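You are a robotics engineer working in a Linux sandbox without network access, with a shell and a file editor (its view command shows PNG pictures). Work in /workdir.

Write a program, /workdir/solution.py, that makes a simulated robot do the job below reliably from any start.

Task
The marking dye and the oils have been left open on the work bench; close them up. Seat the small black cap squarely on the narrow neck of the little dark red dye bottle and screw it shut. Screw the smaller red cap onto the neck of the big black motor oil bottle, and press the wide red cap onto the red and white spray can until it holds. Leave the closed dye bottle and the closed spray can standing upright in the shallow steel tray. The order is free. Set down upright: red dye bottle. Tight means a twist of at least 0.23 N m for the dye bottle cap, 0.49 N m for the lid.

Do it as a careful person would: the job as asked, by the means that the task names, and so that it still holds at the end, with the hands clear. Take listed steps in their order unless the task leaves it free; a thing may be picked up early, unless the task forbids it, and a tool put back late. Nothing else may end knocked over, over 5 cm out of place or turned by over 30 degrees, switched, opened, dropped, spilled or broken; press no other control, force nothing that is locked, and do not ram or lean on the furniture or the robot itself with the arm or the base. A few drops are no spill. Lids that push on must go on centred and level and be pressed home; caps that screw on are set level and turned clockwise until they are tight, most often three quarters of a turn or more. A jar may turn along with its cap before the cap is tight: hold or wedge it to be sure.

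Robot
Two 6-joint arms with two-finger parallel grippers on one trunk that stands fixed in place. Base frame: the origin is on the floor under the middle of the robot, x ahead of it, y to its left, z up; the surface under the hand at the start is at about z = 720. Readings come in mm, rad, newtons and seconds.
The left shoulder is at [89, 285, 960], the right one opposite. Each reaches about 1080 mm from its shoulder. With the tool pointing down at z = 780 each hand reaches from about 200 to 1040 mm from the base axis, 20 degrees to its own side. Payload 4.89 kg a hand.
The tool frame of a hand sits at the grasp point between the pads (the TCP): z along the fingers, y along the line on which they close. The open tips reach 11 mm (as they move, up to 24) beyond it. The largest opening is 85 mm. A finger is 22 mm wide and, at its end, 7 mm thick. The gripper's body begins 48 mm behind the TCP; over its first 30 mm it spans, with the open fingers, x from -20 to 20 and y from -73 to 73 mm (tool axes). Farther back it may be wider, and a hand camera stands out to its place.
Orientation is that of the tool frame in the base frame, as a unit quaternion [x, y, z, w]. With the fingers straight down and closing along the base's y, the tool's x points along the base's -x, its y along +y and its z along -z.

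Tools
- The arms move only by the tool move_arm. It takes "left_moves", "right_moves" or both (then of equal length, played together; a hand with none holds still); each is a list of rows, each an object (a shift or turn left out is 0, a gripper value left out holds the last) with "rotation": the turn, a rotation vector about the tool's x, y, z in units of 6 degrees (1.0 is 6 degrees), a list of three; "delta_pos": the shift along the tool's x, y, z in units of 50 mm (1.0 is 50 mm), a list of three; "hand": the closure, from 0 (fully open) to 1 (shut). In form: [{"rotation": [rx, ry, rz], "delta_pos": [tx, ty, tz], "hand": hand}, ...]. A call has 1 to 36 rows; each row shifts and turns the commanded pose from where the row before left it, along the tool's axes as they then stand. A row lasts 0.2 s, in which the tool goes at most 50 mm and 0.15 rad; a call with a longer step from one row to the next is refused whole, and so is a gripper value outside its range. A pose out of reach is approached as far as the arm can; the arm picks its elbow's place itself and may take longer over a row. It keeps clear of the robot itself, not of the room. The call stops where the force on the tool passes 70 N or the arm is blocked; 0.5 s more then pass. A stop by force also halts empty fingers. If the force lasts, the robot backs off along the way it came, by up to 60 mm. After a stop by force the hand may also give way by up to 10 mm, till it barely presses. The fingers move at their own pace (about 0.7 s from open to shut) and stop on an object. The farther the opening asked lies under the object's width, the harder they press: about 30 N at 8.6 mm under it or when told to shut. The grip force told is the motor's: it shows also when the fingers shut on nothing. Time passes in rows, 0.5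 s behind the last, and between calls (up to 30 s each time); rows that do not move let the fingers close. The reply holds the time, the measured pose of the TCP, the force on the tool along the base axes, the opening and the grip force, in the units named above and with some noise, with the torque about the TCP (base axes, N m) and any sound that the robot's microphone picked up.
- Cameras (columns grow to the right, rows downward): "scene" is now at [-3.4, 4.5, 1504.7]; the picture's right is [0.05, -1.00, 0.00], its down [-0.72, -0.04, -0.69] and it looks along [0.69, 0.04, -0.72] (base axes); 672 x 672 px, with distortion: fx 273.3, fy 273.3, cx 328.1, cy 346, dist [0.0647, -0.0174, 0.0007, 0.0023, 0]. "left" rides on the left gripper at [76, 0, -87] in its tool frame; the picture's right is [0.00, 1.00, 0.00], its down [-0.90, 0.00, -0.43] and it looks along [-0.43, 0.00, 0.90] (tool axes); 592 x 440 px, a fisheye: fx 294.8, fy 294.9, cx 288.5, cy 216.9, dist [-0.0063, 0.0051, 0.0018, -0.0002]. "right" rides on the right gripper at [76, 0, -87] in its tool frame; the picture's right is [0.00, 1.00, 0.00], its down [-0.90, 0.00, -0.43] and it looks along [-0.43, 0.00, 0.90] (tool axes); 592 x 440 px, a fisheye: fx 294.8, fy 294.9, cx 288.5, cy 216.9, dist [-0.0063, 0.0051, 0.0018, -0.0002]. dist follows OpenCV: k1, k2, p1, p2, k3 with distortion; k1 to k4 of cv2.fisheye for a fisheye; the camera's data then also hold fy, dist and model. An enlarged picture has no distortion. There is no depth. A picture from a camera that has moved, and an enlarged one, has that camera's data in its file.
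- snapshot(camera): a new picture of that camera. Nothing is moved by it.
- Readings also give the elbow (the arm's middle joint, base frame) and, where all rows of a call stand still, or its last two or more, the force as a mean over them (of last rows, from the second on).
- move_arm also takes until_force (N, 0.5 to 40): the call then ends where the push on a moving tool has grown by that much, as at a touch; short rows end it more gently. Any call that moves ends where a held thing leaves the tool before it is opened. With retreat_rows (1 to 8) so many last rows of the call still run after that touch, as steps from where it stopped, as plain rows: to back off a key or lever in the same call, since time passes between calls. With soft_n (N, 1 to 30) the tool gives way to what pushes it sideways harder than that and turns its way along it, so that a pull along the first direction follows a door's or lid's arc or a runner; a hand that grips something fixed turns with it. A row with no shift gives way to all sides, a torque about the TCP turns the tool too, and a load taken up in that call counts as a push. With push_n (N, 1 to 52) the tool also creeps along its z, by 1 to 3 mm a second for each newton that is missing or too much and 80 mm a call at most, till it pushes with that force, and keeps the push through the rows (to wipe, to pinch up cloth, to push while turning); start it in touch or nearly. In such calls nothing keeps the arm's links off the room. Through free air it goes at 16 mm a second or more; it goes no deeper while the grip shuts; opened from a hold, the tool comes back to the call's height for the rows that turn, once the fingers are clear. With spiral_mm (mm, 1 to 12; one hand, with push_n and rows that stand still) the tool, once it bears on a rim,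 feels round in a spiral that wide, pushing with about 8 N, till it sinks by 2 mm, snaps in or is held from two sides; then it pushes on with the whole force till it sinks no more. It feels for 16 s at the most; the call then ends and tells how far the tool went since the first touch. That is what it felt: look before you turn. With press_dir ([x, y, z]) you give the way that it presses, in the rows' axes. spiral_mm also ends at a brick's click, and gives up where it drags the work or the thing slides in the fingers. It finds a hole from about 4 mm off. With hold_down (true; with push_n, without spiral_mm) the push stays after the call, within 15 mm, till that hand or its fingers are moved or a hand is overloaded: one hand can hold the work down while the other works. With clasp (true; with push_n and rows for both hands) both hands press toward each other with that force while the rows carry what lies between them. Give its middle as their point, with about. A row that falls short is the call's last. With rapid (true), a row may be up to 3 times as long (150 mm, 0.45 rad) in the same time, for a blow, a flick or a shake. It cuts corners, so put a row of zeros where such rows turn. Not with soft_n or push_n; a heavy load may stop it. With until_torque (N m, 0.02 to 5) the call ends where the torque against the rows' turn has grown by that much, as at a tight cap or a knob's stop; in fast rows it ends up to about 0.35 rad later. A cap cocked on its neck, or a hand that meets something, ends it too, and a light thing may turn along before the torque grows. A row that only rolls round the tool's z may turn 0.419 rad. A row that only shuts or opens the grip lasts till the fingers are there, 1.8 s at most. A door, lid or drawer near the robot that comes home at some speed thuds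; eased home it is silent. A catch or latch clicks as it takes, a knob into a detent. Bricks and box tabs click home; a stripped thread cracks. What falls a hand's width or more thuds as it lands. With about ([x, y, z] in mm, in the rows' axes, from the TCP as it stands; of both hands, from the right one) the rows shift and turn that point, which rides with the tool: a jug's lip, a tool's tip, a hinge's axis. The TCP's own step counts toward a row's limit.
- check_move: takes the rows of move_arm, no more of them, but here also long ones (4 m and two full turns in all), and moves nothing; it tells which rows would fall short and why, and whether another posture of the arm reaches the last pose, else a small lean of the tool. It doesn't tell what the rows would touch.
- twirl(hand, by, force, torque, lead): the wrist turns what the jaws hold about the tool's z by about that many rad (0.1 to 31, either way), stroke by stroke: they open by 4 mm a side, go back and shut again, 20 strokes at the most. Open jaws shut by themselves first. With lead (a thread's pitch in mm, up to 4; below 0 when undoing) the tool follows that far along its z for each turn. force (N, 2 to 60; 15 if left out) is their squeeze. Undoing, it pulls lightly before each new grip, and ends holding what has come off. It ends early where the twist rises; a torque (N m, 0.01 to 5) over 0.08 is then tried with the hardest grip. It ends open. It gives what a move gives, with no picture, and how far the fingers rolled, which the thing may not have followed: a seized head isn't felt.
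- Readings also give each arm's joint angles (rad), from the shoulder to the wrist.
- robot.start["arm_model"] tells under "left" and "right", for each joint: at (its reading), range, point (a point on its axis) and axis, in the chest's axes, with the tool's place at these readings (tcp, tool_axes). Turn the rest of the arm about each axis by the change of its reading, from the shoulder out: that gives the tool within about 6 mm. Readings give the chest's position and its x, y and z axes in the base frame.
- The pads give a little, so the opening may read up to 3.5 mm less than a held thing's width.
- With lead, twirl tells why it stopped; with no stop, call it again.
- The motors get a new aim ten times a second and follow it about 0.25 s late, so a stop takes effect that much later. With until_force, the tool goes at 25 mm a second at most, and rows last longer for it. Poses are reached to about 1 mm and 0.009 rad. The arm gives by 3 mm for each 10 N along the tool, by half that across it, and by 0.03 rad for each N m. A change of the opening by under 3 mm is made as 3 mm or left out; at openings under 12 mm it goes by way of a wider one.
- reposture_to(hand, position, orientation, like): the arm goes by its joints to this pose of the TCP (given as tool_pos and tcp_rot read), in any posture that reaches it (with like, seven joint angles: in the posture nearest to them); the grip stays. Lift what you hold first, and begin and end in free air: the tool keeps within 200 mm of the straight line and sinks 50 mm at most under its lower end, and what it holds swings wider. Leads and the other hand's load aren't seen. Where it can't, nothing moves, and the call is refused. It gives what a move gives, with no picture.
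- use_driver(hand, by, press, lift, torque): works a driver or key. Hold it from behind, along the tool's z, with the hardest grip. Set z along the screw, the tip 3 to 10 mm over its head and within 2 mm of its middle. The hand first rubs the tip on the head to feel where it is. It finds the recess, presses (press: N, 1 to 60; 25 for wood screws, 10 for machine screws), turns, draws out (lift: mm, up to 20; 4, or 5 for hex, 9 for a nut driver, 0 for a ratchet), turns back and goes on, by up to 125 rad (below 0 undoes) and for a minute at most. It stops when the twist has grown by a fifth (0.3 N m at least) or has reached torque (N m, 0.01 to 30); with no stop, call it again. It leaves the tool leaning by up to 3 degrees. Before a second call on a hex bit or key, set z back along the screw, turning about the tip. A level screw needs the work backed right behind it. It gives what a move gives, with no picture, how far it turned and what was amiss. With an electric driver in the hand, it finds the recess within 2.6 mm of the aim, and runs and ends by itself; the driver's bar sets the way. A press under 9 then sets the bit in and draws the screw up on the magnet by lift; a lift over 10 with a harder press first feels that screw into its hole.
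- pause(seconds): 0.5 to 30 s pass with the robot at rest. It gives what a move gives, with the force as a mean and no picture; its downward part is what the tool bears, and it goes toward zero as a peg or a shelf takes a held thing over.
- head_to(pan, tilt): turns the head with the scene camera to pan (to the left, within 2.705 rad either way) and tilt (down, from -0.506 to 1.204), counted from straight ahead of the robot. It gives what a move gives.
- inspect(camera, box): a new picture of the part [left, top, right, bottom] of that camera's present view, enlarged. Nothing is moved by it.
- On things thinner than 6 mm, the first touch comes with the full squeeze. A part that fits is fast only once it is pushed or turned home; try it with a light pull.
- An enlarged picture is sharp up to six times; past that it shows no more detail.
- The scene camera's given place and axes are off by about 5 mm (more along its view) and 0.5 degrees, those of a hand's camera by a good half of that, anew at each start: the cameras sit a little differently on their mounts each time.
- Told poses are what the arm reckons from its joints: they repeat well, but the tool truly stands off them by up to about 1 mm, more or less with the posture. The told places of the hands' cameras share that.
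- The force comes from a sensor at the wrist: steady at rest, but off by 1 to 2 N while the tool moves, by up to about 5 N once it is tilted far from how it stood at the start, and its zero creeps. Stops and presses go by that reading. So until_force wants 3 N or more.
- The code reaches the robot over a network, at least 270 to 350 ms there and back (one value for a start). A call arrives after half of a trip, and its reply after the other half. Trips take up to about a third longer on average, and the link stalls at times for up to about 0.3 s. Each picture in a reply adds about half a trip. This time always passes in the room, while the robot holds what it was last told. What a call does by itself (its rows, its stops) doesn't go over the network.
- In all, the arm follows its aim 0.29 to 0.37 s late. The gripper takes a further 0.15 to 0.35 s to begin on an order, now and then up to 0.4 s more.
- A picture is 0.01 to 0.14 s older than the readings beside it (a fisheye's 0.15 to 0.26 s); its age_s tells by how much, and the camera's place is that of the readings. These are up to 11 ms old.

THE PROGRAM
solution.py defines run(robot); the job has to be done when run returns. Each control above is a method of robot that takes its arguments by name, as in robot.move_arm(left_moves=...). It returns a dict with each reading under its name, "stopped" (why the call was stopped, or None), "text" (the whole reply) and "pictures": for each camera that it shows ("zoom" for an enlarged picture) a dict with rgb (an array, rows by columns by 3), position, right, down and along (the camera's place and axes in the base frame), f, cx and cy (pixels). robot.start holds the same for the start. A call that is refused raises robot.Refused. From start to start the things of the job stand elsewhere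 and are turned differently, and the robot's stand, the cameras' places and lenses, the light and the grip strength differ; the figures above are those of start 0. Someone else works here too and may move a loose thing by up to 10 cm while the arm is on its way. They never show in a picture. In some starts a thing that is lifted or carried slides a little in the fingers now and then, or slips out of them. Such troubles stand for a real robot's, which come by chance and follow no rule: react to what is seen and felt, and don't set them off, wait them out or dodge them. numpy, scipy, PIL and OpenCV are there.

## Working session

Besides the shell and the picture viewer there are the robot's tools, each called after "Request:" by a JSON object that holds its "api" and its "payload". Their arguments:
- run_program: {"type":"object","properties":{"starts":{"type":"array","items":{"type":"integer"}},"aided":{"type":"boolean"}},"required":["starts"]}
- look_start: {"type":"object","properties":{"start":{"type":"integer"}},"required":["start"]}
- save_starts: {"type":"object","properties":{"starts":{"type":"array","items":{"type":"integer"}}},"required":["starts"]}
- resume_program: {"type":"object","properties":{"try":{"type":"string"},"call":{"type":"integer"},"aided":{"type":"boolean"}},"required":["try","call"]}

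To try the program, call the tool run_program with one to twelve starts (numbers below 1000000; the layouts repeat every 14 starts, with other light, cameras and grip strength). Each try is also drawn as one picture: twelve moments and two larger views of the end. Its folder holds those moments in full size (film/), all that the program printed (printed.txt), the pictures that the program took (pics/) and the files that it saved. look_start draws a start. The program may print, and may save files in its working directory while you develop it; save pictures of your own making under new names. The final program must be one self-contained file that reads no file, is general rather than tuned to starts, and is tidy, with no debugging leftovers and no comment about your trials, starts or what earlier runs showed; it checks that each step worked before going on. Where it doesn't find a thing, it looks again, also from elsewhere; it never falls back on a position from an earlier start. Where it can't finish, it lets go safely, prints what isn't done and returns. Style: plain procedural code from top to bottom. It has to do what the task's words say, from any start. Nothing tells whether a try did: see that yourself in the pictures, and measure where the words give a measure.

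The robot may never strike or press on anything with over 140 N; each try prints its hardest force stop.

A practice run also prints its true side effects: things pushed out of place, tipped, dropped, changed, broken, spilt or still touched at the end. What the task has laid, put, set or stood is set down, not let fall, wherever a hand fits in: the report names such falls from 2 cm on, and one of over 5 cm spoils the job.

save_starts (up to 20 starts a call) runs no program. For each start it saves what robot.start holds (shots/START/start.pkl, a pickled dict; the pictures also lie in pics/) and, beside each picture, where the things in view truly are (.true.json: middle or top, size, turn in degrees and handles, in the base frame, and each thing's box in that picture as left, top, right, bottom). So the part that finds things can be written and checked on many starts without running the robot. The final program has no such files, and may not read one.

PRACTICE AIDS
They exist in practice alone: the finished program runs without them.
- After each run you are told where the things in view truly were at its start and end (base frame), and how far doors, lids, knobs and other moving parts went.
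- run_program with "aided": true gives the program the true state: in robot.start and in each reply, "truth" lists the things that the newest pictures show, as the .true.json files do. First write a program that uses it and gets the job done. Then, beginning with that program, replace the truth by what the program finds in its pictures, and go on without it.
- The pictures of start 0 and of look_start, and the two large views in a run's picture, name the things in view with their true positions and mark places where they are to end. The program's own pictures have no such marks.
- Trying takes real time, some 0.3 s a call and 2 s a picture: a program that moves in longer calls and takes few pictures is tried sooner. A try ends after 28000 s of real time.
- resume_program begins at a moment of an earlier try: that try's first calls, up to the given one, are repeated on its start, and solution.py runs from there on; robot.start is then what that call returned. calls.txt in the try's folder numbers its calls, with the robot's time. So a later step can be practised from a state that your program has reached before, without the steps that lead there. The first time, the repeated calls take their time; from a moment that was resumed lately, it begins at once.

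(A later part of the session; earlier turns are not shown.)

```bash
cd /workdir && cat src/f_job.py
```

```text
# ---------------------------------------------------------------- gripping

def grip_at(pose, name):
    """How a hand at that pose holds the thing: its foot and the balls that cover it, in the tool's axes."""
    axes, radius = tool_axes(pose), WIDTH[name] / 2
    foot = axes.T @ (foot_of(name) - pose[:3]) * [1, 0, 1]
    heights = np.linspace(radius * 0.6, max(BULK[name][-1][0] - radius * 0.6, radius * 0.6), 5)
    load = [(*(foot + z * axes[2]), radius + 2) for z in heights]
    return {'name': name, 'foot': foot, 'height': pose[2] - BENCH, 'yaw': pose[3], 'tilt': pose[4], 'load': load}


def body_grip(name, height, tilt):
    """The grip on the upright bottle or can at that height and tilt."""
    return grip_at(fan(foot_of(name, height), [tilt], (0, 0, 7))[0], name)


def pose_with(grip, foot, yaw):
    """The pose that brings the foot of the gripped thing to that point."""
    pose = np.array([*foot, yaw, grip['tilt']])
    pose[:3] -= tool_axes(pose) @ grip['foot']
    return pose


def foot_in(hand, grip):
    return reading(hand, 'tool_pos') + measured_axes(hand) @ grip['foot']


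def settled(hand, what):
    call('pause', seconds=0.6)
    return reading(hand, what)


def is_gripping(hand, name):
    """Whether the fingers press on something as wide as that thing; the can's thin cap gives a little."""
    short = WIDTH[name] - settled(hand, 'gripper_width')
    return -3 < short < (11 if name == 'can cap' else 5) and reading(hand, 'grip_force') > 3


def close_on(hand, name, opening=0.0):
    set_opening(hand, opening)
    return is_gripping(hand, name)


def note_grip(hand, grip):
    """From here on the thing goes with the hand that has closed on it."""
    state['held'] = (hand, grip, foot_of(grip['name']))
    state['fallen'].discard(grip['name'])
    del state['places'][grip['name']]


def check_grip(hand, grip):
    if not is_gripping(hand, grip['name']):
        raise RuntimeError(f"the {grip['name']} has slipped")


def let_go(hand, opening, then):
    state['held'] = None
    set_opening(hand, opening)
    glide(hand, then, step=20.0)


# ---------------------------------------------------------------- putting a cap on

def cap_opening(cap):
    return min(85.0, WIDTH[cap] + 20)


def cap_grasps(hand, cap):
    poses = np.vstack([fan(foot_of(cap, TIP_HEIGHT[cap] + 7 + 10 * abs(np.sin(np.radians(tilt)))), [tilt],
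                           (0, 0, tip_reach(WIDTH[cap]) - 7)) for tilt in (0, -7, 7, -14, 14, -22, 22, -30, 30)])
    stages = [raised(poses, 70), raised(poses, 35), poses]
    return stages, merit(hand, stages, cap_opening(cap), [cap], alone=True)


def cap_seats(hand, grip, vessel):
    poses = np.array([pose_with(grip, foot_of(vessel, SEATED[vessel]), yaw) for yaw in YAWS])
    stages = [raised(poses, HEIGHT[vessel] - SEATED[vessel] + 35), poses]
    return stages, merit(hand, stages, cap_opening(vessel + ' cap'), [vessel], alone=True)


def hand_for_cap(vessel):
    cap, scores = vessel + ' cap', {}
    upright = {'foot': np.array([0, 0, tip_reach(WIDTH[cap]) + TIP_HEIGHT[cap]]), 'tilt': 0.0}
    for hand in SIDE:
        stages, gaps = cap_grasps(hand, cap)
        scores[hand] = min((gaps - 0.4 * np.abs(stages[0][:, 4])).max(), cap_seats(hand, upright, vessel)[1].max())
        scores[hand] -= 0.01 * np.linalg.norm(foot_of(vessel) - shoulder(hand))
    return max(scores, key=scores.get)


def pick_cap(hand, cap):
    set_opening(hand, cap_opening(cap))
    locate(hand, cap)
    stages, gaps = cap_grasps(hand, cap)
    above, _, grasp = go_to_best(hand, stages, gaps, 0.4 * np.abs(stages[0][:, 4]))
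    confirm(hand, cap)
    glide(hand, raised(grasp, HEIGHT[cap] + 4), step=20.0)
    blocked = feel(hand, grasp, 6.0) and pose_of(hand)[2] > grasp[2] + 2.5
    if blocked or not close_on(hand, cap, WIDTH[cap] - 6 if cap == 'can cap' else 0):
        let_go(hand, cap_opening(cap), above)
        raise RuntimeError(f'the {cap} was missed')
    grip = grip_at(pose_of(hand), cap)
    note_grip(hand, grip)
    glide(hand, above, step=10.0)
    check_grip(hand, grip)
    return grip


def force_after_rise(hand, by):
    """Draw the hand up a little and read the upward force; readings after like moves compare best."""
    play(hand, [{'delta_pos': (measured_axes(hand)[2] * by / 4 / 50).tolist()}] * 4)
    return settled(hand, 'ft_force')[2]


def holds_in_pull(hand, free):
    """Draw the cap up a little; if it takes up the vessel's weight, set it back and return True."""
    pull = free - force_after_rise(hand, 0.3 * (settled(hand, 'ft_force')[2] - free) + 4.5)
    if pull > 0.7:
        pull = np.median([pull, free - force_after_rise(hand, 1.5), free - force_after_rise(hand, 1.5)])
    if pull > 1.2:
        feel(hand, raised(pose_of(hand), -14), pull + 3, step=2.0)
    return pull > 1.2


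def press_home(hand, free):
    """Press the cap on the can, harder if need be; return whether it holds."""
    set_opening(hand, 0)
    for force in (24.0, 34.0):
        play(hand, [{}] * 10, push_n=force, press_dir=(-measured_axes(hand)[2]).tolist())
        if holds_in_pull(hand, free):
            return True
    return False


def lower_cap(hand, grip, vessel, yaw, offset, hover):
    """Lower the cap, offset from the vessel's middle, until it touches."""
    settle(hand, pose_with(grip, foot_of(vessel, hover) + [*offset, 0.0], yaw))
    check_grip(hand, grip)
    if not feel(hand, pose_with(grip, foot_of(vessel, SEATED[vessel] - 20) + [*offset, 0.0], yaw), 4.0, step=1.6):
        raise RuntimeError(f'the cap did not meet the {vessel}')


def find_neck(hand, grip, vessel, yaw, free):
    """Try the likeliest spots on the bottle's mouth until the cap sinks over the neck or holds on it.

    The cap may have slid along the fingers, so the first touch is off centre, to learn the mouth's height.
    """
    offsets = grid(3.6, 0.3)
    chance = np.exp(-(offsets ** 2).sum(axis=1) / 2.6)
    offset, hover, touches = 2.8 * tool_axes(pose_of(hand))[:2, 1], HEIGHT[vessel] + 14, []
    for _ in range(25):
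        lower_cap(hand, grip, vessel, yaw, offset, hover)
        *tried, height = foot_in(hand, grip) - foot_of(vessel)
        if (touches and height < min(*touches[-2:], HEIGHT[vessel] + 4) - 10) or holds_in_pull(hand, free):
            return True
        touches.append(height)
        chance *= 0.1 + ramp(np.linalg.norm(offsets - tried, axis=1), 0.5, 1.3)
        offset, hover = offsets[chance.argmax()], max(height, HEIGHT[vessel]) + 4
        glide(hand, raised(pose_of(hand), foot_of(vessel, hover)[2] - foot_in(hand, grip)[2]), step=15.0)
    return False


def seat_cap(hand, grip, vessel):
    """Bring the cap over the vessel and get it on; return the pose to withdraw to."""
    locate(hand, vessel, grip['load'])
    stages, gaps = cap_seats(hand, grip, vessel)
    above, _ = go_to_best(hand, stages, gaps, 0.06 * np.abs(wrapped(stages[0][:, 3] - grip['yaw'])), grip['load'])
    free = np.mean([force_after_rise(hand, 1.5) for _ in range(3)])
    if vessel == 'can':
        lower_cap(hand, grip, vessel, above[3], (0.0, 0.0), HEIGHT[vessel] + 14)
        seated = press_home(hand, free)
    else:
        seated = find_neck(hand, grip, vessel, above[3], free)
    if not seated:
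        glide(hand, above, step=15.0)
        raise RuntimeError(f'the cap would not go on the {vessel}')
    state['places'][vessel][:2] = foot_in(hand, grip)[:2]
    return above


def put_cap_on(vessel):
    hand, cap = hand_for_cap(vessel), vessel + ' cap'
    park(OTHER[hand])
    above = seat_cap(hand, pick_cap(hand, cap), vessel)
    state['closed'].add(vessel)
    let_go(hand, cap_opening(cap), above)


# ---------------------------------------------------------------- screwing a cap tight

def side_grasps(hand, name, heights, tilts):
    """Ways to take a bottle or the can by its body, with their gaps."""
    if name == 'oil':
        yaws = place_of(name)[2] + np.arange(-360.0, 361.0, 180.0)
        poses = np.array([[*foot_of(name, z), yaw, tilt] for yaw in yaws for tilt in tilts for z in heights])
        poses[:, :2] -= 36.0 * unit(tool_axes(poses)[:, :2, 2])
    else:
        poses = np.vstack([fan(foot_of(name, z), tilts, (0, 0, 7)) for z in heights])
    stages = [backed(poses, 70.0), backed(poses, 35.0), poses]
    return stages, merit(hand, stages, 85.0, [name], alone=True)


def take_hold(hand, name, stages):
    blocked = feel(hand, stages[-1], 6.0, step=5.0) and np.linalg.norm((pose_of(hand) - stages[-1])[:3]) > 8
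    if blocked or not close_on(hand, name):
        let_go(hand, 85, stages[0])
        raise RuntimeError(f'the {name} was missed')


def tightening_plans(vessel):
    """Pairs of hands at work, best first: (score, turning hand, its first pose, its stroke, the other's stages)."""
    cap, plans = vessel + ' cap', []
    turns = fan(foot_of(vessel, SEATED[vessel] + TIP_HEIGHT[cap]), [0], (0, 0, tip_reach(WIDTH[cap])))
    for hand, helper in OTHER.items():
        room = merit(hand, [turns, raised(turns, 45)], WIDTH[cap] + 14, [vessel], alone=True)
        centres, radii, _ = arm_balls(hand, turns, WIDTH[cap] + 14)
        stages, gaps = side_grasps(helper, vessel, *HOLDS[vessel])
        for k in np.flatnonzero(gaps > max(NARROW, gaps.max() - 15)):
            theirs, their_radii, _ = arm_balls(helper, np.array([stages[0][k], stages[2][k]]), 85.0)
            free = np.minimum(room, gap_between(centres, radii, np.vstack(theirs), np.tile(their_radii, 2)))
            for count in (5, 10, 15, 28):
                least = np.lib.stride_tricks.sliding_window_view(free, count + 1).min(axis=1)
                gap, first = min(gaps[k], least.max()), turns[least.argmax() + count]
                if gap > NARROW:
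                    plans.append((gap + 0.25 * count, hand, first, 10.0 * count, [poses[k] for poses in stages]))
    return sorted(plans, key=lambda plan: -plan[0])


def workable_plan(vessel):
    plans = tightening_plans(vessel)
    for _, hand, first, stroke, stages in plans[:4] + plans[4:100:6]:
        if route(OTHER[hand], stages[0], PARKED[OTHER[hand]], other_pose=first)[0] > NARROW:
            return hand, first, stroke, stages
    raise RuntimeError(f'there is no room for both hands at the {vessel} bottle')


def roll(hand, by, pace, **options):
    """Turn clockwise about the fingers, following the thread; return the angle turned and any stop."""
    start, count = pose_of(hand)[3], int(np.ceil(by / pace))
    row = {'rotation': [0, 0, by / count / 6], 'delta_pos': [0, 0, by / count / 360 * THREAD_PITCH / 50]}
    stopped = play(hand, [row] * count, **options)
    return start - pose_of(hand)[3], stopped


def turn_until_tight(hand, vessel, first, stroke, slack):
    """Turn the gripped cap stroke by stroke, in small steps once it is snug; return the greatest twist."""
    cap, turned, twist, snug = vessel + ' cap', 0.0, 0.0, False
    for _ in range(60):
        left = stroke - (first[3] - pose_of(hand)[3])
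        if left < 8:
            set_opening(hand, WIDTH[cap] + 14)
            glide(hand, np.append(pose_of(hand)[:3], first[3:]))
            if not close_on(hand, cap):
                break
        elif snug:
            turned += roll(hand, 4.0, 2.0)[0]
            twist = max(twist, settled(hand, 'torque')[2] - slack)
        else:
            angle, snug = roll(hand, left, 5.0, until_torque=0.12)
            turned += angle
        if twist > 1.45 * TIGHT[vessel] or turned > 720:
            break
    return twist


def screw_tight(vessel):
    def room():
        return max([plan[0] for plan in tightening_plans(vessel)], default=0.0)
    cap, opening = vessel + ' cap', WIDTH[vessel + ' cap'] + 14
    if vessel == 'dye' and room() < 12:
        move_aside(vessel, room)
    measure(workable_plan(vessel)[0], vessel)
    hand, first, stroke, stages = workable_plan(vessel)
    helper = OTHER[hand]
    park(helper)
    set_opening(hand, opening)
    travel(hand, raised(first, 45))
    confirm(hand, vessel)
    if feel(hand, first, 5.0) or not close_on(hand, cap):
        let_go(hand, opening, raised(first, 45))
        raise RuntimeError(f'the {cap} was missed')
    slack = settled(hand, 'torque')[2]
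    try:
        set_opening(helper, 85)
        travel(helper, stages[0])
        take_hold(helper, vessel, stages)
        twist = turn_until_tight(hand, vessel, first, stroke, slack)
        set_opening(hand, opening)
        let_go(helper, 85, stages[0])
        park(helper)
    finally:
        let_go(hand, opening, raised(pose_of(hand), 45))
    if twist < 1.2 * TIGHT[vessel]:
        raise RuntimeError(f'the {cap} took a twist of only {twist:.2f} N m')


# ---------------------------------------------------------------- carrying

def set_downs(hand, grip, spots):
    poses = np.array([pose_with(grip, spot, yaw) for spot in spots for yaw in YAWS])
    stages, spared = [raised(poses, LIFT), poses, backed(poses, 35.0), backed(poses, 70.0)], ['tray', grip['name']]
    opening = min(85.0, WIDTH[grip['name']] + 14)
    return stages, np.minimum(merit(hand, stages, opening, spared, alone=True),
                              merit(hand, [poses], opening, spared, grip['load'], alone=True))


def carrying_plan(hand, name, spots):
    """The roomiest way to take the thing to one of the spots, as (gap, height, tilt, yaw) of the grasp."""
    best, other_pose = (-np.inf, *CARRIES[name][0], 0.0), PARKED[OTHER[hand]]
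    for rank, (height, tilt) in enumerate(CARRIES[name]):
        stages, gaps = side_grasps(hand, name, [height], [tilt])
        grip = body_grip(name, height, tilt)
        downs, down_gaps = set_downs(hand, grip, spots)
        pairs = np.minimum.outer(gaps, down_gaps) - 0.01 * np.abs(np.subtract.outer(stages[0][:, 3], downs[0][:, 3]))
        take, put = np.unravel_index(pairs.argmax(), pairs.shape)
        gap = pairs[take, put]
        if gap - rank > max(best[0], 0):
            start = raised(stages[-1][take], LIFT)
            gap = min(gap, route(hand, downs[0][put], start, [name], grip['load'], other_pose)[0] + 3)
        best = max(best, (gap - rank, height, tilt, stages[0][take, 3]))
    return best


def red_strip(hand, grip, lowest):
    """How red the hand's camera sees a strip up the held thing's near side, one row for each mm."""
    foot, tcp = foot_in(hand, grip), reading(hand, 'tool_pos')
    picture = zoom(hand, tcp, 0.75)
    near = unit((picture['position'] - foot) * [1, 1, 0])
    turn = np.linspace(-0.4, 0.4, 9)[:, None]
    arc = WIDTH[grip['name']] / 2 * (np.cos(turn) * near + np.sin(turn) * np.cross(UP, near))
    heights = np.arange(lowest, round(grip['height']) + 35)[:, None, None]
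    return sample(picture['reddish'], pixels_of(picture, foot + arc + heights * UP))


def slide_in(hand, grip):
    """How far the bottle or the can seems to have slid down since the fingers closed, and whether that is plain."""
    misfits = cv2.matchTemplate(red_strip(hand, grip, -70), grip['strip'], cv2.TM_SQDIFF)[::-1, 0]
    return misfits.argmin(), misfits.min() < 0.55 * misfits[0]


def lift(hand, name):
    """Lift the bottle or the can a little at a time, looking whether it comes along; return its grip."""
    start, grip = pose_of(hand), grip_at(pose_of(hand), name)
    note_grip(hand, grip)
    grip['strip'] = red_strip(hand, grip, -10)
    for height in np.linspace(0, LIFT, 9)[1:]:
        glide(hand, raised(start, height), step=5.0)
        check_grip(hand, grip)
        slide, plain = slide_in(hand, grip)
        if plain and slide > 13:
            raise RuntimeError(f'the {name} has slid down in the fingers')
    return grip


def touch_down(hand, grip):
    feel(hand, raised(pose_of(hand), BENCH - 25 - foot_in(hand, grip)[2]), 5.0)


def leave_standing(hand, grip):
    state['places'][grip['name']] = np.array([*foot_in(hand, grip)[:2], 0.0])
    let_go(hand, min(85.0, WIDTH[grip['name']] + 14), backed(pose_of(hand), 70.0))


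def carry(hand, name, spots):
    """Take the dye bottle or the can by its body and stand it on one of the spots, the first if it can."""
    set_opening(hand, 85)
    measure(hand, name)
    _, height, tilt, yaw = carrying_plan(hand, name, spots)
    stages, gaps = side_grasps(hand, name, [height], [tilt])
    stages = go_to_best(hand, stages, gaps, 0.1 * np.abs(stages[0][:, 3] - yaw))
    confirm(hand, name)
    take_hold(hand, name, stages)
    grip = lift(hand, name)
    rank = np.repeat(np.arange(len(spots)), len(YAWS))
    above = go_to_best(hand, *set_downs(hand, grip, spots), 4.0 * rank, grip['load'])[0]
    check_grip(hand, grip)
    touch_down(hand, grip)
    if foot_in(hand, grip)[2] - slide_in(hand, grip)[0] > spots[0][2] + 10:
        glide(hand, above, step=10.0)
        raise RuntimeError(f'something is in the way under the {name}')
    leave_standing(hand, grip)
    confirm(hand, name)


def free_spots(name):
    """The bare spots of the bench that no other thing stands near."""
    others = [(place, BULK[other][0]) for other, place in state['places'].items() if other != name]
    return [spot for spot in state['bare'] if all(prism_distance(spot, *other) > 55 for other in others)]


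def move_aside(name, worth):
    """Stand the thing on a bare part of the bench where the next step is worth more than here."""
    places, home, spots = state['places'], place_of(name), []
    for spot in free_spots(name):
        places[name] = np.array([*spot[:2], 0.0])
        spots.append((worth(), spot))
    places[name] = home
    spots = [spot for value, spot in sorted(spots, key=lambda s: -s[0])[:4] if value > worth() + 3]
    if spots:
        gap, hand = max((carrying_plan(hand, name, spots)[0], hand) for hand in SIDE)
        if gap > NARROW:
            carry(hand, name, spots)


def fallen_grasps(hand, name, height, tilt):
    """Ways to take the fallen thing so that the hand has that height and tilt on it once it is upright."""
    yaw = place_of(name)[2]
    along = np.array([np.cos(np.radians(yaw)), np.sin(np.radians(yaw)), 0.0])
    point = foot_of(name, WIDTH[name] / 2) + (height - BULK['fallen ' + name][0][1]) * along
    yaws = wrapped(yaw + (180 if tilt > 0 else 0)) + np.array([-360, 0, 360])
    poses = backed(np.array([[*point, turn, tilt - 90 * np.sign(tilt)] for turn in yaws]), 7.0)
    stages = [raised(poses, LIFT + 80), raised(poses, 60), poses]
    return stages, merit(hand, stages, 85.0, [name, 'tray'], alone=True)


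def stand_up(name):
    """Take the fallen bottle or can from above, swing it upright and stand it on a bare spot."""
    def room(plan):
        hand, height, tilt = plan
        return min(fallen_grasps(hand, name, height, tilt)[1].max(),
                   set_downs(hand, body_grip(name, height, tilt), spots)[1].max())
    spots = free_spots(name)
    if not spots:
        raise RuntimeError(f'there is no bare spot for the {name}')
    hand, height, tilt = max(((hand, *way) for way in RIGHTINGS[name] for hand in SIDE), key=room)
    set_opening(hand, 85)
    measure(hand, name)
    stages, grip = go_to_best(hand, *fallen_grasps(hand, name, height, tilt)), body_grip(name, height, tilt)
    confirm(hand, name)
    glide(hand, stages[1], step=20.0)
    take_hold(hand, name, stages)
    note_grip(hand, grip)
    glide(hand, stages[0], step=10.0)
    check_grip(hand, grip)
    go_to_best(hand, *set_downs(hand, grip, spots), 0.0, grip['load'])
    check_grip(hand, grip)
    touch_down(hand, grip)
    leave_standing(hand, grip)
    confirm(hand, name)


def landing_room(name, spot):
    return max(set_downs('left', body_grip(name, *way), [spot])[1].max() for way in CARRIES[name])


def tray_spot(name):
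    """The end of the tray that has room for this thing and leaves the most for the other."""
    other, places, yaw = 'dye' if name == 'can' else 'can', state['places'], np.radians(place_of('tray')[2])
    ends = [foot_of('tray', TRAY_FLOOR) + 58.0 * end * np.array([np.cos(yaw), np.sin(yaw), 0.0]) for end in (-1, 1)]
    home, rooms = place_of(name), []
    for spot, rest in (ends, ends[::-1]):
        rooms.append(landing_room(name, spot))
        if other in places and not in_tray(other):
            places[name] = np.array([*spot[:2], 0.0])
            rooms[-1] = min(rooms[-1], landing_room(other, rest))
            places[name] = home
    return ends[int(np.argmax(rooms))]


def stand_in_tray(name):
    def room():
        return carrying_plan('left', name, spots)[0]
    park('right')
    locate_tray()
    if in_tray(name):
        view_from('left', foot_of(name, 0.7 * HEIGHT[name]), (15, 0, -15), 260.0)
        confirm('left', name)
    else:
        spots = [tray_spot(name)]
        if room() < 8:
            move_aside(name, room)
        carry('left', name, spots)
        locate_tray()
    if not in_tray(name):
        raise RuntimeError(f'the {name} is not in the tray')
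    state['stowed'].add(name)


# ---------------------------------------------------------------- the job

def recover():
    """Put down whatever a hand still holds, then open and withdraw both hands."""
    if state['held']:
        hand, grip, home = state['held']
        if is_gripping(hand, grip['name']) and np.linalg.norm((foot_in(hand, grip) - home)[:2]) > 10:
            attempt(go_to_best, hand, *set_downs(hand, grip, [home]), 0.0, grip['load'])
        if reading(hand, 'gripper_width') > 10 and reading(hand, 'grip_force') > 3:
            touch_down(hand, grip)
            leave_standing(hand, grip)
        else:
            state['places'][grip['name']] = np.array([*foot_in(hand, grip)[:2], 0.0])
            let_go(hand, 85, backed(pose_of(hand), 50.0))
    for hand in SIDE:
        set_opening(hand, 85)
    for hand in sorted(SIDE, key=lambda hand: -abs(pose_of(hand)[4])):
        park(hand)


def note_bare_spots():
    """Where the caps and the can stood, and between them, the bench will be bare."""
    row = [foot_of(name) for name in ('dye cap', 'oil cap', 'can cap', 'can') if name in state['places']]
    state['bare'] = row + [(a + b) / 2 for a, b in zip(row, row[1:])]


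def persevere(step, name):
    """Look the bench over and do the step, afresh after each mishap; return whether it was done."""
    for _ in range(8):
        attempt(survey)
        if not state['bare']:
            note_bare_spots()
        if (name not in state['fallen'] or attempt(stand_up, name)) and attempt(step, name):
            return True
        attempt(recover)
    return False


def run(robot):
    state.update(robot=robot, reply=robot.start, places={}, bare=[], held=None)
    state.update(closed=set(), stowed=set(), fallen=set())
    call('head_to', pan=0.0, tilt=0.95)
    state['lenses'] = {**robot.start['pictures'], 'scene': call('snapshot', camera='scene')['pictures']['scene']}
    steps = [('press the cap on the spray can', put_cap_on, 'can'),
             ('set the cap on the oil bottle', put_cap_on, 'oil'),
             ('set the cap on the dye bottle', put_cap_on, 'dye'),
             ('stand the spray can in the tray', stand_in_tray, 'can'),
             ('screw the dye bottle shut', screw_tight, 'dye'),
             ('stand the dye bottle in the tray', stand_in_tray, 'dye'),
             ('screw the oil bottle shut', screw_tight, 'oil')]
    given_up = set()
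    for words, step, name in steps:
        if name in given_up or not persevere(step, name):
            given_up.add(name)
            print('Not done:', words)
    attempt(recover)
```

```bash
cd /workdir; cat dev/hook.py; cat dev/mk.sh; ls runs | tail -30
```

```text
# ---- dev hooks
import builtins, pickle, time
_log = open('log.txt', 'w'); np.set_printoptions(precision=1, suppress=True, linewidth=200)
def log(*a): builtins.print('%4.0f' % state['reply']['time_s'], *a, file=_log, flush=True)
def print(*a): log('PRINT', *a); builtins.print(*a)
TRUE = {}
def key_of(t):
    if t['name'] == 'lid': return 'can cap' if max(t['size']) > 60 else 'oil cap'
    return {'dye bottle cap':'dye cap','marking dye bottle':'dye','motor oil bottle':'oil','steel parts tray':'tray','penetrating oil can':'can'}.get(t['name'])
_call = call
def call(control, **a):
    r = _call(control, **a)
    for t in r.get('truth') or []:
        k = key_of(t)
        if k and 'centre' in t:
            if k in TRUE and np.linalg.norm(np.subtract(t['centre'][:2], TRUE[k]['centre'][:2])) > 8 and k in state['places'] and np.linalg.norm(state['places'][k][:2] - t['centre'][:2]) > 8 and k[:3] not in state['closed'] - {k}: log('MOVED', k, TRUE[k]['centre'], t['centre'], t['tilt'])
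            TRUE[k] = t
    if r.get('heard'): log('heard', r['heard'])
    if r.get('stopped') and not ('until_force' in a or 'until_torque' in a): log('STOP', r['stopped'][:100])
    if r.get('stopped') and 'left the tool' in r['stopped']: log('LEFT', r['stopped'][:100])
    return r
def hs(h): return '%s %s F%s w%.1f g%.0f' % (h[0], pose_of(h), reading(h, 'ft_force'), reading(h, 'gripper_width'), reading(h, 'grip_force'))
def wrap(name, after):
    f = globals()[name]
    def g(*a, **k):
        r = f(*a, **k); after(r, *a, **k); return r
    g.__name__ = name; globals()[name] = g
def err(n): return (state['places'][n][:2] - TRUE[n]['centre'][:2]) if n in TRUE and n in state['places'] else ''
SC = []
wrap('find', lambda r, p, look, spots, reach=32: SC.append('%s%s %.2f' % (look, '*' * (len(spots) > 1), r[0])))
def sc(): s = ', '.join(SC); SC.clear(); return s
wrap('locate', lambda r, h, n, load=(): log('locate', h[0], n, state['places'][n], 'err', err(n), 'z%.0f' % pose_of(h)[2], sc()))
wrap('locate_tray', lambda r: log('tray', state['places']['tray'], 'err', err('tray'), sc()))
wrap('confirm', lambda r, h, n: log('confirm', max(sc().split(', ')[-4:])))
wrap('lower_cap', lambda r, h, g, v, *a: log('touch', v, foot_in(h, g) - foot_of(v) - [0, 0, SEATED[v]], 'tilt', TRUE[v + ' cap']['tilt'] if v + ' cap' in TRUE else ''))
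wrap('survey', lambda r: log('survey', sc()))
wrap('feel', lambda r, h, goal, force, step=4.0: log('feel', r, hs(h), 'short %.1f' % np.linalg.norm(goal[:3] - pose_of(h)[:3])))
wrap('is_gripping', lambda r, h, n: log('grip', n, r, hs(h)))
_settled = settled
def settled(h, w):
    r = _settled(h, w); state['last'] = r; return r
RISES = []
wrap('force_after_rise', lambda r, h, by: RISES.append(r))
wrap('holds_in_pull', lambda r, h, free: (log('pull', r, '%.1f' % (free - RISES[-1]), free - np.array(RISES), hs(h)), RISES.clear()))
STRIP = []
def _strip(r, h, g, low):
    if low == -10: STRIP[:] = [r]
    else:
        m = cv2.matchTemplate(r, STRIP[0], cv2.TM_SQDIFF)[:, 0] / 9; log('strip', 60 - m.argmin(), '%.1f %.1f' % (m.min(), m[60]), hs(h))
wrap('red_strip', _strip)
wrap('roll', lambda r, h, by, pace, **o: by > 5 and log('roll %.0f' % r[0], bool(r[1])))
wrap('turn_until_tight', lambda r, h, v, first, stroke, slack: log('twist %.2f' % r, v, 'slack %.2f' % slack, 'stroke', stroke, hs(h)))
wrap('attempt', lambda r, step, *a: (not r or step.__name__ not in ('survey', 'recover', 'measure')) and log('==', step.__name__, *a, r, '' if r else sc()))
wrap('run', lambda r, robot: log('END', {k: (t['centre'], t['tilt']) for k, t in TRUE.items()}))
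LAST = {}
_call2 = call
def call(control, **a):
    r = _call2(control, **a)
    if state.get('held') and r.get('truth'):
        hand, grip, _ = state['held']
        for t in r['truth']:
            if key_of(t) == grip['name'] and 'centre' in t:
                rel = measured_axes(hand).T @ (np.array(t['centre']) - reading(hand, 'tool_pos'))
                if LAST.get('g') is not grip: LAST.update(g=grip, rel=grip['foot'] + t['size'][2] / 2 * tool_axes(np.array([0, 0, 0, 0, grip['tilt']]))[2])
                if np.abs(rel - LAST['rel']).max() > 2.5:
                    log('SLID', grip['name'], rel - LAST['rel'], 'tilt', t['tilt'], hs(hand)); LAST.update(rel=rel)
    return r
cd /workdir; cat src/a_head.py src/b_arm.py src/c_move.py src/d_see.py src/e_look.py src/f_job.py $@ > solution.py
034_start106
034_start107
034_start108
034_start109
034_start110
034_start111
035_start70
035_start71
035_start72
035_start73
035_start74
035_start75
035_start76
035_start77
035_start78
035_start79
035_start80
035_start81
036_start112
036_start113
036_start114
036_start115
036_start116
036_start117
036_start118
036_start119
036_start120
036_start121
036_start122
036_start123
```

```bash
cd /workdir && grep -H "SLID can cap" runs/*/log.txt | cut -c1-170 | sed 's/runs\///; s/\/log.txt//' | head -70; echo; sed -n 1,40p runs/036_start123/log.txt | cut -c1-200
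```

```text
025_start32: 179 SLID can cap [-2.2  0.2  6.5] tilt 6 r [ 351.9 -316.1  985.7 -140.1   -0.1] F[-0.7 -0.3  1. ] w61.9 g7
025_start32: 187 SLID can cap [ 0.6 -0.3  5.5] tilt 1 r [ 410.3 -267.8  961.    60.    -7. ] F[-0.2 -0.8 -0.2] w61.9 g8
025_start32: 202 SLID can cap [ 1.   0.2 -3. ] tilt 1 r [ 410.  -267.9  903.1   60.    -7.4] F[-3.1 -4.2 22.8] w64.9 g30
025_start40: 204 SLID can cap [-2.4 -0.7 -4.9] tilt 0 r [ 415.6 -100.7  887.9 -140.6    0.8] F[-0.3 -2.7 19.4] w65.2 g26
026_start32: 186 SLID can cap [-0.9  0.4  5.1] tilt 0 r [ 409.6 -267.7  960.7   59.9   -7.2] F[ 0.4 -0.6  0.3] w61.9 g7
031_start32: 214 SLID can cap [-0.8  0.3 -5.4] tilt 0 r [ 409.7 -268.2  887.7   59.8   -7.5] F[-2.8 -0.6 21.1] w65.6 g29
032_start43: 267 SLID can cap [ 0.4  0.4 -5.1] tilt 0 r [ 358.5 -117.5  887.2   -0.1    0.1] F[-1.1 -4.3 19.5] w65.9 g32
032_start44: 220 SLID can cap [ 1.1  0.6 -5.2] tilt 0 r [ 326.7 -180.6  888.3   -0.1   -0.3] F[-1.6 -3.3 19.9] w65.9 g35
032_start45: 216 SLID can cap [-1.3  0.3 -4.1] tilt 0 r [ 260.3 -250.   889.3  170.2    0.2] F[-1.5 -2.9 21.6] w65.9 g32
032_start46: 240 SLID can cap [-1.6  0.2 -3.2] tilt 0 r [ 408.9 -265.9  891.2  -30.3   -7.4] F[-2.5 -1.7 21.1] w65.2 g29
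032_start48: 242 SLID can cap [-1.  -0.2 -2.6] tilt 0 r [ 380.2 -105.   891.3  189.9    0.1] F[-0.8  0.  -2. ] w65.9 g36
032_start50: 201 SLID can cap [-0.   0.2 -6.1] tilt 0 r [ 310.8 -222.1  885.7  160.    -0.6] F[-0.9 -1.7 19.3] w66.0 g36
032_start52: 218 SLID can cap [-0.9  0.2 -5.3] tilt 0 r [ 415.6 -371.4  887.7  129.7    0.2] F[-2.9 -1.6 20.4] w65.7 g26
033_start56: 247 SLID can cap [-0.8  0.3 -4.5] tilt 0 r [ 402.5 -253.1  889.1  140.3    0.8] F[-1.9  1.5 21.1] w65.7 g37
033_start67: 184 SLID can cap [ 0.4  0.2 -2.9] tilt 0 r [358.9 -90.4 761.5 -10.2   0. ] F[-0.2  0.5  0. ] w62.5 g7
033_start68: 337 SLID can cap [ 0.9 -0.1 -5. ] tilt 0 r [ 414.2 -101.9  888.4    0.2   -0.3] F[-2.  -0.3 19.5] w65.9 g29
035_start70: 258 SLID can cap [-0.7  0.6 -3.2] tilt 0 r [ 402.8 -252.9  888.6  140.1    0.5] F[-2.4 -1.3 22.5] w65.5 g32
035_start71: 250 SLID can cap [ 0.3  0.4 -5.4] tilt 0 r [ 359.  -117.6  888.2  180.2    7.6] F[-0.2 -3.2 21.3] w66.1 g37
035_start72: 244 SLID can cap [ 0.2  0.4 -4.6] tilt 0 r [ 326.3 -181.4  888.5    0.2   -0.2] F[-1.  -2.2 19.9] w66.0 g30
035_start77: 230 SLID can cap [-0.4  0.3 -3.5] tilt 0 r [ 382.2 -219.9  891.5   59.7  -14.6] F[-1.4 -0.3 21.7] w65.4 g26
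035_start78: 232 SLID can cap [-0.6  0.1 -3.8] tilt 0 r [ 310.9 -222.2  888.7  160.2    0.5] F[-3.  1. 21.] w66.0 g36
035_start79: 194 SLID can cap [-0.4 -0.2  5.2] tilt 0 r [ 151.6 -239.2  985.4  179.7    0. ] F[0.  0.  1.2] w61.9 g7
035_start80: 238 SLID can cap [-0.7  0.3 -3.7] tilt 0 r [ 415.3 -371.9  889.   129.9    0.3] F[-4.   1.5 22.6] w65.7 g36
035_start81: 249 SLID can cap [ 0.9  0.2 -2.8] tilt 0 r [ 389.7 -197.   889.6   60.    -0.2] F[-2.9 -3.7 23.8] w65.2 g30
036_start113: 248 SLID can cap [-0.4  0.2 -4.7] tilt 0 r [ 358.2 -118.3  888.9   -0.1    0.3] F[-2.  -0.2 21. ] w66.0 g28
036_start114: 232 SLID can cap [ 0.5 -0.2 -7.1] tilt 0 r [ 326.9 -180.7  884.8    0.1    0.1] F[-1.6 -3.4 19.5] w66.0 g29
036_start115: 236 SLID can cap [-0.3  0.  -4.9] tilt 0 r [ 259.  -249.9  888.5  170.    -0.2] F[-1.  -1.3 18.7] w66.0 g33
036_start118: 233 SLID can cap [-0.9  0.  -4.8] tilt 0 r [ 380.6 -105.4  887.5 -140.1   -0.3] F[-2.2 -0.8 21.2] w66.0 g35
036_start119: 230 SLID can cap [-1.3  0.1 -3.3] tilt 0 r [ 381.3 -221.1  892.1   59.9  -14.7] F[-1.3  2.  21.2] w65.2 g28
036_start122: 230 SLID can cap [-0.6  0.6 -4.2] tilt 0 r [ 415.4 -370.5  887.6  129.9    0.9] F[-2.1 -1.9 18.6] w65.7 g29
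036_start123: 181 SLID can cap [1.3 0.  6.3] tilt 1 r [ 425.8 -132.7  984.8   60.    -0. ] F[0.1 0.  0.7] w62.0 g6
036_start123: 192 SLID can cap [ 0.2 -0.4  6. ] tilt 1 r [ 349.6 -264.6  983.8 -120.    -0.2] F[ 0.3 -0.1  1. ] w62.0 g7
036_start123: 200 SLID can cap [-105.1  -48.6  240.9] tilt 141 r [ 387.1 -198.5 1030.9   58.     0.1] F[-0.1 -0.3  0.5] w60.5 g0
036_start123: 202 SLID can cap [ 57.6 -31.9  15.2] tilt 180 r [ 387.1 -198.7 1030.9   57.8   -0. ] F[-0.2 -0.3  0.4] w60.5 g0
036_start123: 461 SLID can cap [3.2 0.4 2.4] tilt 178 r [ 389.7 -196.8  962.7 -139.7  -13.6] F[-0.2  0.2  0.8] w62.0 g7
036_start123: 592 SLID can cap [-0.2 -0.4  4.7] tilt 168 r [ 445.  -148.8  984.8   39.8    0.4] F[ 0.  -0.3 -0.2] w62.0 g7
036_start123: 602 SLID can cap [1.4 0.6 4.1] tilt 177 r [ 390.4 -196.8  962.  -139.8  -13.7] F[ 0.1 -0.2  0.3] w62.0 g7
036_start123: 790 SLID can cap [ 1.8 -0.1 -5.8] tilt 175 r [ 480.7 -201.3  885.1 -139.8  -13.9] F[ 0.  -0.6 -0.1] w56.7 g39
036_start123: 918 SLID can cap [-0.8 -0.2 -3.7] tilt 178 r [ 393.5 -201.4  923.   139.9  -13.9] F[-2.4 -1.9 32.2] w57.7 g41
036_start123:1204 SLID can cap [-1.5 -0.2 -4. ] tilt 179 r [ 392.9 -200.1  922.3  140.   -13.6] F[-1.4 -0.5 28.7] w58.3 g42

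  28 locate r oil [447.6 -20.4 101. ] err [-1.4 -0.4] z1046 oil* 0.56, can* 0.52, dye* 0.87, oil cap* 0.85, can cap* 0.84, dye cap* 0.89, tray* 0.65, oil 0.80, oil 0.84
  43 locate r can [ 387.5 -198.5    0. ] err [-0.5 -0.5] z985 can 0.73, can 0.69
  63 locate l dye [463.7 226.6   0. ] err [-0.3 -0.4] z962 dye 0.92, dye 0.92
  82 locate l oil cap [346.7  49.8   0. ] err [-0.3 -0.2] z846 oil cap 0.62, oil cap 0.62
 104 locate r can cap [355.4 -90.4   0. ] err [-1.6 -0.4] z939 can cap 0.85, can cap 0.84
 128 locate l dye cap [377.  149.7   0. ] err [ 0.  -0.3] z906 dye cap 0.84, dye cap 0.85
 128 survey 
 155 locate r can cap [356.9 -90.6   0. ] err [-0.1 -0.6] z940 can cap 0.86, can cap 0.86
 162 confirm can cap 0.82
 168 feel False r [357.1 -90.4 761.6  60.    0.2] F[ 0.4 -0.6  0.8] w85.2 g0 short 0.9
 172 grip can cap True r [357.1 -90.4 762.5  60.    0.1] F[0.8 0.  2.8] w62.3 g8
 176 grip can cap True r [356.6 -91.  831.7  60.    0.2] F[-0.1  0.2 -0.3] w62.3 g8
 181 SLID can cap [1.3 0.  6.3] tilt 1 r [ 425.8 -132.7  984.8   60.    -0. ] F[0.1 0.  0.7] w62.0 g6
 192 SLID can cap [ 0.2 -0.4  6. ] tilt 1 r [ 349.6 -264.6  983.8 -120.    -0.2] F[ 0.3 -0.1  1. ] w62.0 g7
 192 locate r can [ 387.5 -198.2    0. ] err [-0.5 -0.2] z984 can 0.67, can 0.70
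 200 heard thud, thud
 200 STOP stopped in row 30 (right hand): the held thing left the tool; the commanded pose is now the measured
 200 LEFT stopped in row 30 (right hand): the held thing left the tool; the commanded pose is now the measured
 200 SLID can cap [-105.1  -48.6  240.9] tilt 141 r [ 387.1 -198.5 1030.9   58.     0.1] F[-0.1 -0.3  0.5] w60.5 g0
 200 PRINT put_cap_on: the right hand was stopped: stopped in row 30 (right hand): the held thing left the tool; the commanded pose is now the measured one
 200 == put_cap_on can False 
 202 SLID can cap [ 57.6 -31.9  15.2] tilt 180 r [ 387.1 -198.7 1030.9   57.8   -0. ] F[-0.2 -0.3  0.4] w60.5 g0
 202 grip can cap False r [ 387.1 -198.7 1030.9   57.8   -0. ] F[-0.2 -0.3  0.4] w60.5 g0
 254 locate r can cap [ 479.1 -203.3    0. ] err [-0.9 -0.3] z869 oil 0.61, can 0.59, dye 0.87, oil cap 0.85, can cap 0.15, can cap* 0.19, dye cap 0.89, can cap 0.00, can cap* 0.02, tray 0.66, can cap
 254 survey 
 271 locate r can cap [ 479.2 -203.1    0. ] err [-0.8 -0.1] z870 can cap 0.94, can cap 0.93
 278 confirm can cap 0.78
 285 feel False r [ 481.4 -204.7  764.9  140.   -13.8] F[-0.7 -0.2  0.1] w85.2 g0 short 0.5
 288 grip can cap True r [ 481.4 -204.8  765.7  140.   -13.8] F[-0.3 -0.1  2.2] w62.3 g8
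 292 grip can cap True r [ 481.1 -205.2  833.5  139.9  -14.4] F[-0.4  0.5 -0.2] w62.3 g8
 309 locate r can [ 387.5 -198.1    0. ] err [-0.5 -0.1] z984 can 0.71, can 0.70
 332 grip can cap True r [ 389.6 -199.7  941.8  139.9  -14. ] F[-0.1  0.1  0.2] w62.0 g7
 336 feel True r [ 389.9 -200.2  927.4  140.   -13.7] F[-0.3 -0.1  0.9] w62.0 g6 short 50.7
 336 touch can [ 0.2 -0.4 30.7] tilt 180
 345 pull False 0.3 [ 0.1  0.  -0.1  0.3] r [ 390.3 -200.1  931.   140.   -13.7] F[-0.5 -0.4 -0.6] w56.7 g39
 353 pull False 0.2 [0.2] r [ 390.2 -199.8  929.2  140.   -13.7] F[ 0.  -0.4 -0.5] w56.7 g39
 355 PRINT put_cap_on: the cap would not go on the can
 355 == put_cap_on can False 
 356 grip can cap True r [ 389.4 -200.1  962.7  140.   -13.7] F[-0.5 -0.4 -0.8] w56.7 g39
 362 == go_to_best right [array([[ 479.7, -205.8,  885.7, -260. ,  -13.8],
```

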